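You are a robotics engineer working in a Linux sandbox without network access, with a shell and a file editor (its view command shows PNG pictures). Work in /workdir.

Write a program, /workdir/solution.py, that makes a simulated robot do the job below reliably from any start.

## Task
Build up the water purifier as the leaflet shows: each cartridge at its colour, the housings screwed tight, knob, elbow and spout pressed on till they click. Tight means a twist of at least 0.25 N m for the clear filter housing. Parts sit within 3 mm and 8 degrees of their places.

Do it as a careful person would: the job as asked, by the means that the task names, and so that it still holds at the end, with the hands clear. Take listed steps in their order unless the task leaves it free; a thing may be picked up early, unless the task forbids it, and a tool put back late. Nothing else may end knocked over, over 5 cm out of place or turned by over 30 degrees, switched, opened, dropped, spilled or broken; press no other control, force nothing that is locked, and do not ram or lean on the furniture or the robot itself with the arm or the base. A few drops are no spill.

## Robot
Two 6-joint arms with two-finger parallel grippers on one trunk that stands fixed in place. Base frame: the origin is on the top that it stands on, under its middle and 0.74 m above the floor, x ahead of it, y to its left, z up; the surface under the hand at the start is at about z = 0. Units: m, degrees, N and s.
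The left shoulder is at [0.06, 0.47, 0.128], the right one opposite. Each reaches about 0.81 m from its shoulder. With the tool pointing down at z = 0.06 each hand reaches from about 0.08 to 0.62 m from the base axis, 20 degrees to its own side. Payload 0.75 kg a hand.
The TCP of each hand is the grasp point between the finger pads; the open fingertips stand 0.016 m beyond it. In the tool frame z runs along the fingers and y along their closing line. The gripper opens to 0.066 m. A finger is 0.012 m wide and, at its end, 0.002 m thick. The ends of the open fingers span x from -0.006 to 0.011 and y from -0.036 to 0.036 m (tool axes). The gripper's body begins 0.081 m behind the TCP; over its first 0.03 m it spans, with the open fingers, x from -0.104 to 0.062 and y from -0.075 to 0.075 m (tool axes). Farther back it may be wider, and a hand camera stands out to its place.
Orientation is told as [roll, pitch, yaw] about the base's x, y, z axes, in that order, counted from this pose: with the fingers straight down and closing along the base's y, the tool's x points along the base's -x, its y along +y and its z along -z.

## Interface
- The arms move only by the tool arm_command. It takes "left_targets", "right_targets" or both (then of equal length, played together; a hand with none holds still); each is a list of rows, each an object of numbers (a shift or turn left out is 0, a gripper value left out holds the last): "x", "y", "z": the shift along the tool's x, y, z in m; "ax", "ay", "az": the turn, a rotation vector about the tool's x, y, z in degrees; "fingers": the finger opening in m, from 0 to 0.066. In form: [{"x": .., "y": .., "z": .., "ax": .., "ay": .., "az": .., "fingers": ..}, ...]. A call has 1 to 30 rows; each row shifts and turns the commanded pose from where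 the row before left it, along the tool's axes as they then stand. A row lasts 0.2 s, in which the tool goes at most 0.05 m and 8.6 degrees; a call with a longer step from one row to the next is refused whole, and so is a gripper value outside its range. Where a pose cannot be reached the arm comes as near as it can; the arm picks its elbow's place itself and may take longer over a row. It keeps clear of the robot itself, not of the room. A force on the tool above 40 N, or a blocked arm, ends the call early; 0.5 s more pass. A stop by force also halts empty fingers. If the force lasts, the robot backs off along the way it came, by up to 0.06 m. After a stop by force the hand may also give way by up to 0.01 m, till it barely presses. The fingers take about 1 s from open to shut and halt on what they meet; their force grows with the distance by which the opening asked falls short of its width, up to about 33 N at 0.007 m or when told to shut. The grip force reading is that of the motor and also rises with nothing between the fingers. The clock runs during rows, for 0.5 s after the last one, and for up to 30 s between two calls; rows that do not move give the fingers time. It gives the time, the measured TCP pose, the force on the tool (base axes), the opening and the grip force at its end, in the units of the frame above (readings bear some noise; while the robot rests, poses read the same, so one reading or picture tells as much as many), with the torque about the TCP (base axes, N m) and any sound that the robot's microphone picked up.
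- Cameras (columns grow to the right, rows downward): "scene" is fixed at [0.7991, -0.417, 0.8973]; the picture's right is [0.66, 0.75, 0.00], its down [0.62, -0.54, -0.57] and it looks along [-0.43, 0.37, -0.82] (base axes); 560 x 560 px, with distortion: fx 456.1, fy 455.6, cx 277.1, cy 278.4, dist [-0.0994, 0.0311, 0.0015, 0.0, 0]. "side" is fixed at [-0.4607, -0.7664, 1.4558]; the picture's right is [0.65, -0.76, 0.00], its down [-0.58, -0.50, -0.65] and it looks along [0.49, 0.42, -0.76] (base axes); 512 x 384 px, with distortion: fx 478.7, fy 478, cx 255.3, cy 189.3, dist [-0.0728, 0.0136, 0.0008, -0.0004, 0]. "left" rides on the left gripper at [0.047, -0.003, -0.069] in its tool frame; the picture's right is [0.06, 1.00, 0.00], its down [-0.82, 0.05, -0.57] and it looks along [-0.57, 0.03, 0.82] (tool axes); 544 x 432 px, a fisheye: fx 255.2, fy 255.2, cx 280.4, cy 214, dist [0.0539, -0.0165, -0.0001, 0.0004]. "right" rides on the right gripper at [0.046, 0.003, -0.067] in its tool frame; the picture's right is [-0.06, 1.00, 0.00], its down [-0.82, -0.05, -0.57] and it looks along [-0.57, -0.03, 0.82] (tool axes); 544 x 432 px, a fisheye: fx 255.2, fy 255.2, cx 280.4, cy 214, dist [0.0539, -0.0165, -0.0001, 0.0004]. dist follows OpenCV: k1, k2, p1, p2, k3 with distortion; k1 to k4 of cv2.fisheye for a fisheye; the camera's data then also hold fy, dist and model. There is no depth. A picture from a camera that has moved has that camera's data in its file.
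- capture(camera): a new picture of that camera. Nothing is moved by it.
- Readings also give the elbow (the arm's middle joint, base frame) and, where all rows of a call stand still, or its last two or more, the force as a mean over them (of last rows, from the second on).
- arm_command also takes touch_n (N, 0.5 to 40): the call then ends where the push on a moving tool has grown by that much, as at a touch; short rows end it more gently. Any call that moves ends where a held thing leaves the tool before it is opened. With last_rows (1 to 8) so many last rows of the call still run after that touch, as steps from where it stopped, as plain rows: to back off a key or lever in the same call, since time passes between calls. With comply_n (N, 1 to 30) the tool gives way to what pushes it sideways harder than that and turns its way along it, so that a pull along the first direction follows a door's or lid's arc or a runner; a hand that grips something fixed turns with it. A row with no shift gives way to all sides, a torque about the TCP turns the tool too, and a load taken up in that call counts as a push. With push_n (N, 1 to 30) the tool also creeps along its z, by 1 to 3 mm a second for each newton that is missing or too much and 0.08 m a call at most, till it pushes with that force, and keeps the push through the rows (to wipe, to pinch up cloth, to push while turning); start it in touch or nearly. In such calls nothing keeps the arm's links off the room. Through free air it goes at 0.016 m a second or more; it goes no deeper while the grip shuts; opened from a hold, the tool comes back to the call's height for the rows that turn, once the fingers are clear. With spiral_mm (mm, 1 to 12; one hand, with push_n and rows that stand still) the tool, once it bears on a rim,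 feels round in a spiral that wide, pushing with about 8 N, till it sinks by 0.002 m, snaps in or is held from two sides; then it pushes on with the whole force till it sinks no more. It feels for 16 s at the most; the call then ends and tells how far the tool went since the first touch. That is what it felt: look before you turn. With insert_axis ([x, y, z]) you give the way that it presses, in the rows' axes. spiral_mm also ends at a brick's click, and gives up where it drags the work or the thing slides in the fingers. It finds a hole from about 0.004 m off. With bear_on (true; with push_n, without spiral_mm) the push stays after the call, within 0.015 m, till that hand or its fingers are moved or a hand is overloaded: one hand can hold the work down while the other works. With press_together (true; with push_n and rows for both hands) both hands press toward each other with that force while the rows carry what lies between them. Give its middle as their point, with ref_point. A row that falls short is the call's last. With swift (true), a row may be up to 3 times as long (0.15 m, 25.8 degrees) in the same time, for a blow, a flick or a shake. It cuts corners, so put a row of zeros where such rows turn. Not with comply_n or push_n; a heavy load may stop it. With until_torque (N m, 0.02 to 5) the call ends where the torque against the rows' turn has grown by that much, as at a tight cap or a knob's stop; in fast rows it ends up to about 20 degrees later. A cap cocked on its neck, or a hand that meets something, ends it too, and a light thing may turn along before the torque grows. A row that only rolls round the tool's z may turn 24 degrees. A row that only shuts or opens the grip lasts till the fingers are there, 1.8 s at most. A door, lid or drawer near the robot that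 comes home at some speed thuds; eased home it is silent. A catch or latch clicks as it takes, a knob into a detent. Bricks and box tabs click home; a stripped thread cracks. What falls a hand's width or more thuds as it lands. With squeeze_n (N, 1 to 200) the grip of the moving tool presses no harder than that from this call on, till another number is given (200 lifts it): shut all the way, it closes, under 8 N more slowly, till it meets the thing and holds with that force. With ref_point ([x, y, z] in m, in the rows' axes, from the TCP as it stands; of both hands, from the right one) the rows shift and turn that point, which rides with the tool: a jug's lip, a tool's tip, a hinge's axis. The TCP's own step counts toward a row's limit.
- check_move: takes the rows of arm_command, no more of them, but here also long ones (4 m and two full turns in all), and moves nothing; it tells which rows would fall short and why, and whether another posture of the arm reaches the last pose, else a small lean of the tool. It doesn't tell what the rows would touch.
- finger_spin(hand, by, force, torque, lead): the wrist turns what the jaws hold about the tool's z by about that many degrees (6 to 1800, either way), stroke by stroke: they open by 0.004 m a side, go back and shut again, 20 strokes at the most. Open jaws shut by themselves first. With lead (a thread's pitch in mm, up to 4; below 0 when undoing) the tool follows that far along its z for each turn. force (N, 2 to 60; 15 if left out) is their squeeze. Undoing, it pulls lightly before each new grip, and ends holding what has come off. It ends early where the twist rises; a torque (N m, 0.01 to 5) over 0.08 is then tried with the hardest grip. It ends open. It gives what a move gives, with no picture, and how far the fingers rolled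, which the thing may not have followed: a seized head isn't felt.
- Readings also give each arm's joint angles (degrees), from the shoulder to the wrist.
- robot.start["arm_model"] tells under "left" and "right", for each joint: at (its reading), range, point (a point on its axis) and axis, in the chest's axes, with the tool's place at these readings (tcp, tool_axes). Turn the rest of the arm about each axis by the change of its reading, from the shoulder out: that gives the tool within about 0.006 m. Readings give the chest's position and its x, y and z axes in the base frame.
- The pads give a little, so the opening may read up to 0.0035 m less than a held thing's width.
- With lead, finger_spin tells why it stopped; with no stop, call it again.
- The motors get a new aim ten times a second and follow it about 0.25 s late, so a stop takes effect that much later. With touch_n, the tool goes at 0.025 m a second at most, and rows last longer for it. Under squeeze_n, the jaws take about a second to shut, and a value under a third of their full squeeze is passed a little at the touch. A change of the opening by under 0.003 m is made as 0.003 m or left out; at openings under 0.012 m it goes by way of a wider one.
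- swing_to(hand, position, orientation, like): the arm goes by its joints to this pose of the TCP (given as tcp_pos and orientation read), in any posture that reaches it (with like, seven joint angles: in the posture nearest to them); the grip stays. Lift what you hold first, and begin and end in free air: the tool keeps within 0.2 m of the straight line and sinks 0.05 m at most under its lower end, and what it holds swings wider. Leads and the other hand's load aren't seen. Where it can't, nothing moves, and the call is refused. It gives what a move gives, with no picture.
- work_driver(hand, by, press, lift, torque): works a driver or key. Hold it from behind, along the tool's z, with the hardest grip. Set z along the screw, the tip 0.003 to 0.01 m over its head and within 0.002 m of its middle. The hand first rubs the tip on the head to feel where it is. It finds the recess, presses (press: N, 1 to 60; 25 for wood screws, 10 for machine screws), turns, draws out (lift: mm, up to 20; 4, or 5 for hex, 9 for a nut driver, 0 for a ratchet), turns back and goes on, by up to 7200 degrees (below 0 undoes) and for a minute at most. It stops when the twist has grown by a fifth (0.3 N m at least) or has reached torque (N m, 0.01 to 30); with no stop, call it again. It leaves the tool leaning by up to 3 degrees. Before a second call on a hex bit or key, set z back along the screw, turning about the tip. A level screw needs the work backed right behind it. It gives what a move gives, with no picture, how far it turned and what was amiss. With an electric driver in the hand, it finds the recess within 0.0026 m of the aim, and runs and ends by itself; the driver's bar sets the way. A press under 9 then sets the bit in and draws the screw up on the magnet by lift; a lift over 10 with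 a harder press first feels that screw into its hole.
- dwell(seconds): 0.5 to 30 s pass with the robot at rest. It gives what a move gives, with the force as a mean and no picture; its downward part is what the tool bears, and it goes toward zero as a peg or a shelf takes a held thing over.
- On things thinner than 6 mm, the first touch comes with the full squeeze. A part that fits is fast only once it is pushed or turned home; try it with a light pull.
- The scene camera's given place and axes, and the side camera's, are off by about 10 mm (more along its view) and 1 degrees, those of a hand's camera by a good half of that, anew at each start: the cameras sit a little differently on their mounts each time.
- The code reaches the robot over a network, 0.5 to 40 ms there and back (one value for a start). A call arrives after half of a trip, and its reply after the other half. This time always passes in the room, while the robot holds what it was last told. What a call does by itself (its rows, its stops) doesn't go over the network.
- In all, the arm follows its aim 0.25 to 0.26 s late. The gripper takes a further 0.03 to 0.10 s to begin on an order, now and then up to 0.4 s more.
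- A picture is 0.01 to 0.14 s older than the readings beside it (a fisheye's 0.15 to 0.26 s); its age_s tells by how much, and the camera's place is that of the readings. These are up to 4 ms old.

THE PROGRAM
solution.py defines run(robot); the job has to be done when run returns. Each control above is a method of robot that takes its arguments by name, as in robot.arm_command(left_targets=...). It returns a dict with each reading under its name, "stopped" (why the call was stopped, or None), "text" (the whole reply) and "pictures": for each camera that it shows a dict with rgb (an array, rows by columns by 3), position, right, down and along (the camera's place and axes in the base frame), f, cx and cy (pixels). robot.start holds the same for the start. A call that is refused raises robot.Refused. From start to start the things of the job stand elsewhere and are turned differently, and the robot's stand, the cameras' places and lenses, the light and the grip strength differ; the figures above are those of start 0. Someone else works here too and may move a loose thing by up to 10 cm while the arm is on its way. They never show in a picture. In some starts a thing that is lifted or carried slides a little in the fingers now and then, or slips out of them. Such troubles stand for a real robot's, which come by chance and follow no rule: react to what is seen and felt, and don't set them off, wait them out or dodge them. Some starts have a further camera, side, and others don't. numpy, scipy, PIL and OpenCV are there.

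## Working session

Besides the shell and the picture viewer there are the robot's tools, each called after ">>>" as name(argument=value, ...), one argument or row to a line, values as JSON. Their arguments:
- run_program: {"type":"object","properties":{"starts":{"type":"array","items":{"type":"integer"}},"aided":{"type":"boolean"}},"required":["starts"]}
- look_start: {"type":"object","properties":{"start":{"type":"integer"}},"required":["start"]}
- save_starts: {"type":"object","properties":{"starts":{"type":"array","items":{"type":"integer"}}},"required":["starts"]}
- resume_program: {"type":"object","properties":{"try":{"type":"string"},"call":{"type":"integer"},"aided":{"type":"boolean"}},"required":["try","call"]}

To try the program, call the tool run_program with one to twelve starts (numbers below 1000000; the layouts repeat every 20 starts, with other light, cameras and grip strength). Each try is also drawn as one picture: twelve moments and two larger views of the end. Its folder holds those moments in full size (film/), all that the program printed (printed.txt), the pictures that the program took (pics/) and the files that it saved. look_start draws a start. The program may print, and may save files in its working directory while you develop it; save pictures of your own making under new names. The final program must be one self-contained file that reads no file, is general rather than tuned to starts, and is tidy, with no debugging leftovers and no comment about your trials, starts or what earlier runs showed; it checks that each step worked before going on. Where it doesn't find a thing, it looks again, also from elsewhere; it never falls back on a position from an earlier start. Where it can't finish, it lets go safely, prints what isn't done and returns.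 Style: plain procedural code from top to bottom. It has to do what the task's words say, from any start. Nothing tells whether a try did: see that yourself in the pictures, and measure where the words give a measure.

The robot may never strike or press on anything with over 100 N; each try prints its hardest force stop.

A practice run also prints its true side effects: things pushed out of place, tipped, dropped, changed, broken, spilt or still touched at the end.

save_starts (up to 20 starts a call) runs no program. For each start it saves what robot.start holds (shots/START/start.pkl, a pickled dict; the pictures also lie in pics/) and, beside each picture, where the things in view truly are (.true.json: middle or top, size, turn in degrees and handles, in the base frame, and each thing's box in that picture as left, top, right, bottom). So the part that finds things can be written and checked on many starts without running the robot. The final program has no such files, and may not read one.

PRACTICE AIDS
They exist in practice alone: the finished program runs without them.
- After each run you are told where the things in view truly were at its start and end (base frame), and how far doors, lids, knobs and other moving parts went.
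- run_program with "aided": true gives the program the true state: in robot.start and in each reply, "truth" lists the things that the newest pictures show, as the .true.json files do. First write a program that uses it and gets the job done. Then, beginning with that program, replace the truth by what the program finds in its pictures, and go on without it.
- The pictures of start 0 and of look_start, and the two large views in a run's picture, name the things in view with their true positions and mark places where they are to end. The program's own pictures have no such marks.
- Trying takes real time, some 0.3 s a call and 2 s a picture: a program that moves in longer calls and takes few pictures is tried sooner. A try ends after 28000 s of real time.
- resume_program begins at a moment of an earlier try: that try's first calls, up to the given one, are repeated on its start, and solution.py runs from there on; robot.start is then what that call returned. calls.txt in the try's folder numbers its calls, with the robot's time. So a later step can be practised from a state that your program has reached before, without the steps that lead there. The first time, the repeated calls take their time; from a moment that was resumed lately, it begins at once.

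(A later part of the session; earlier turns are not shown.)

View /workdir/ends_sheet.png

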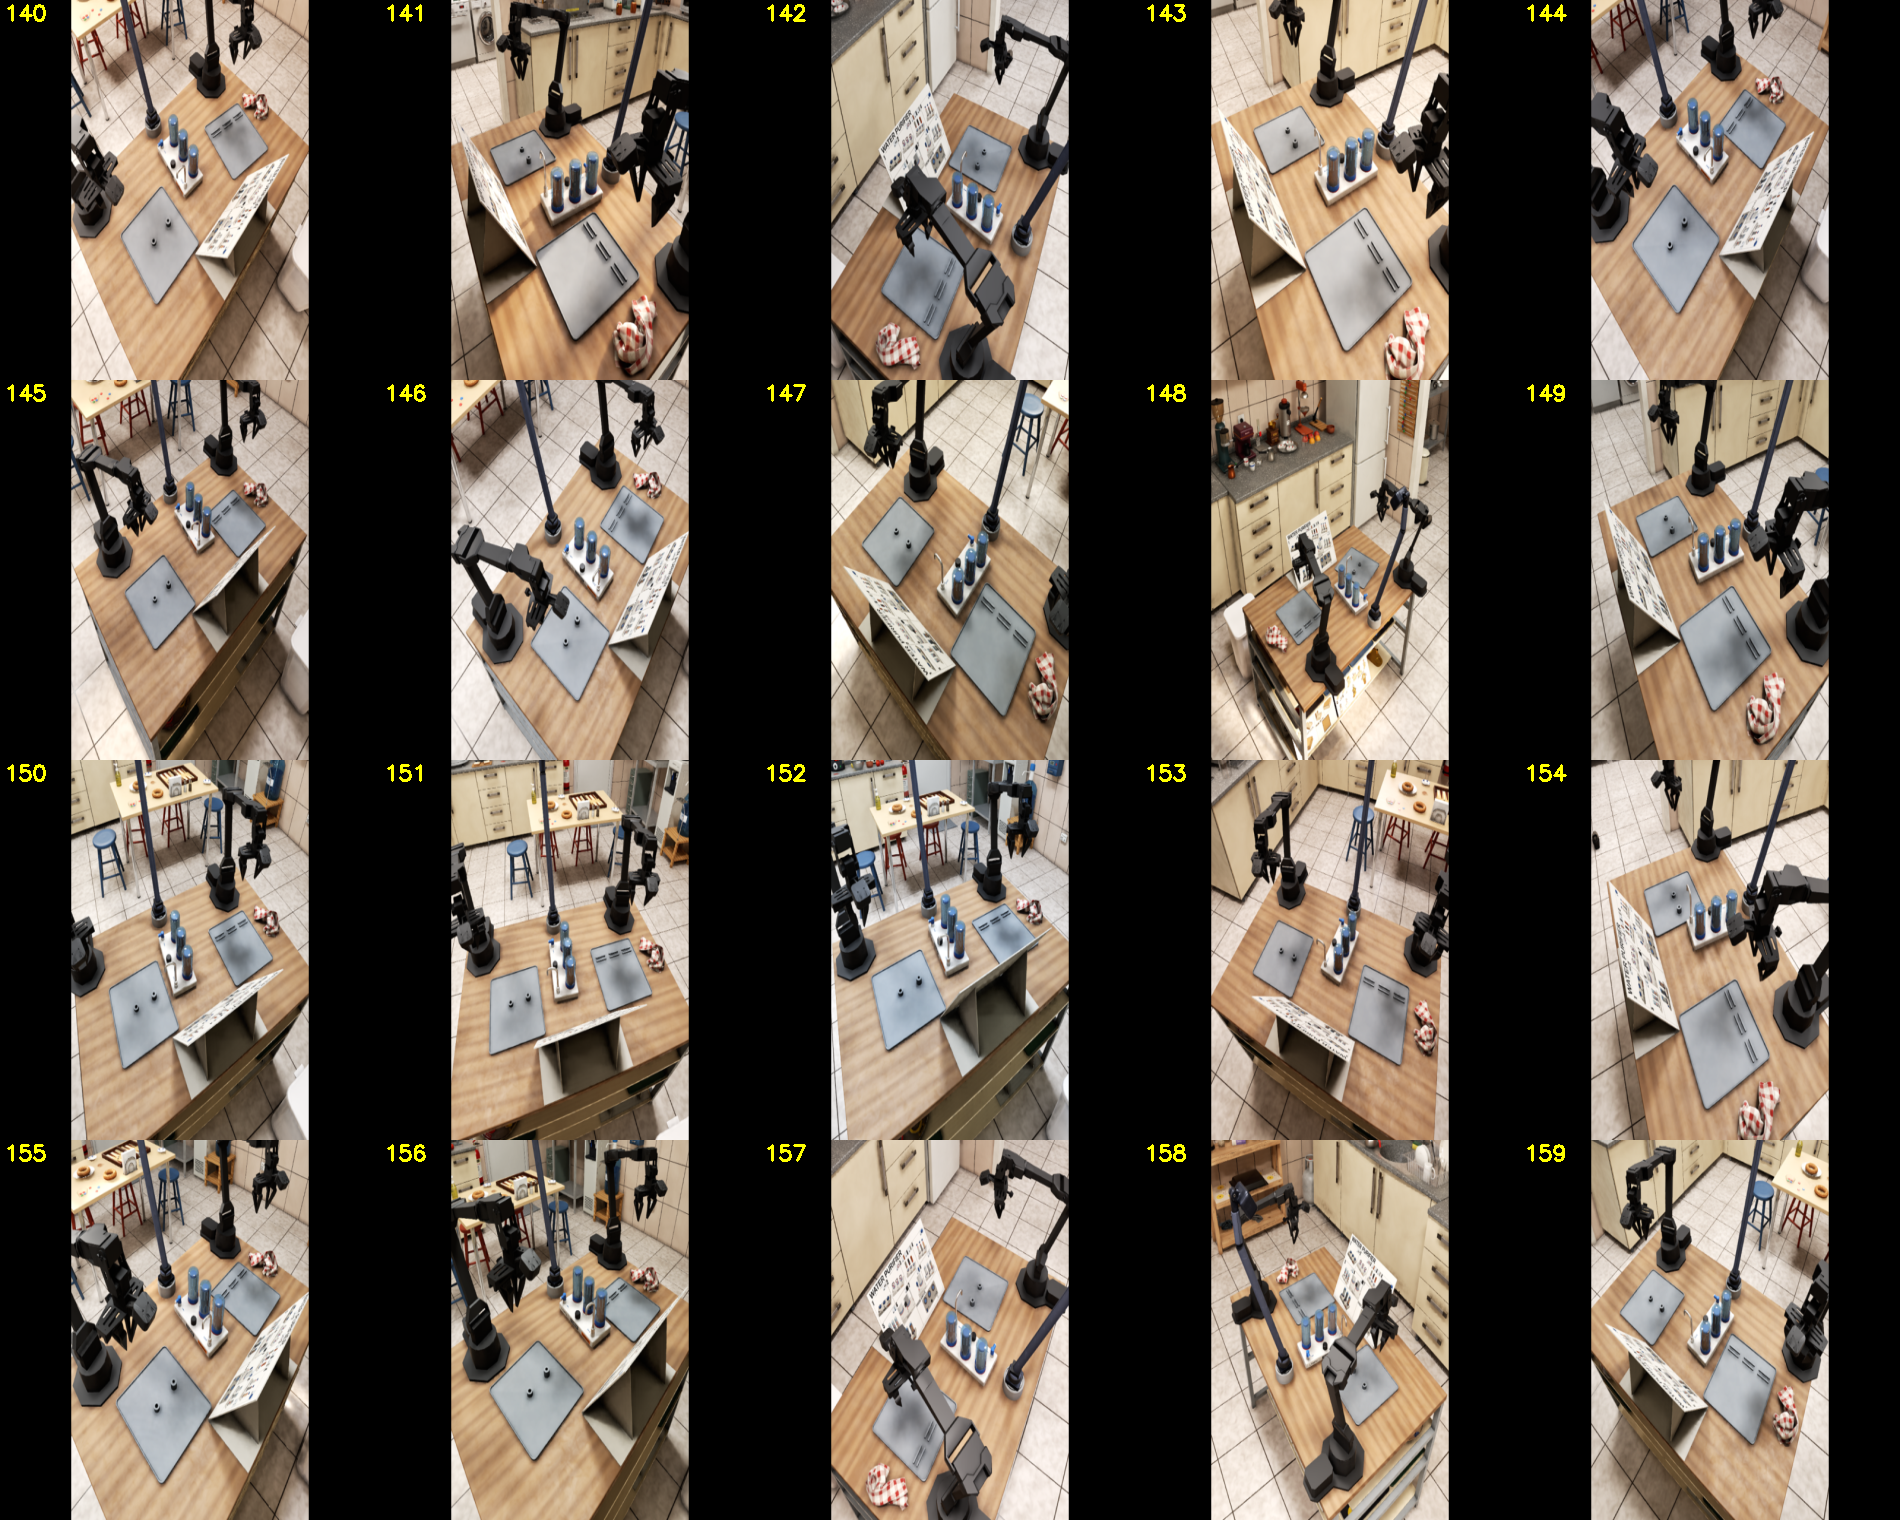

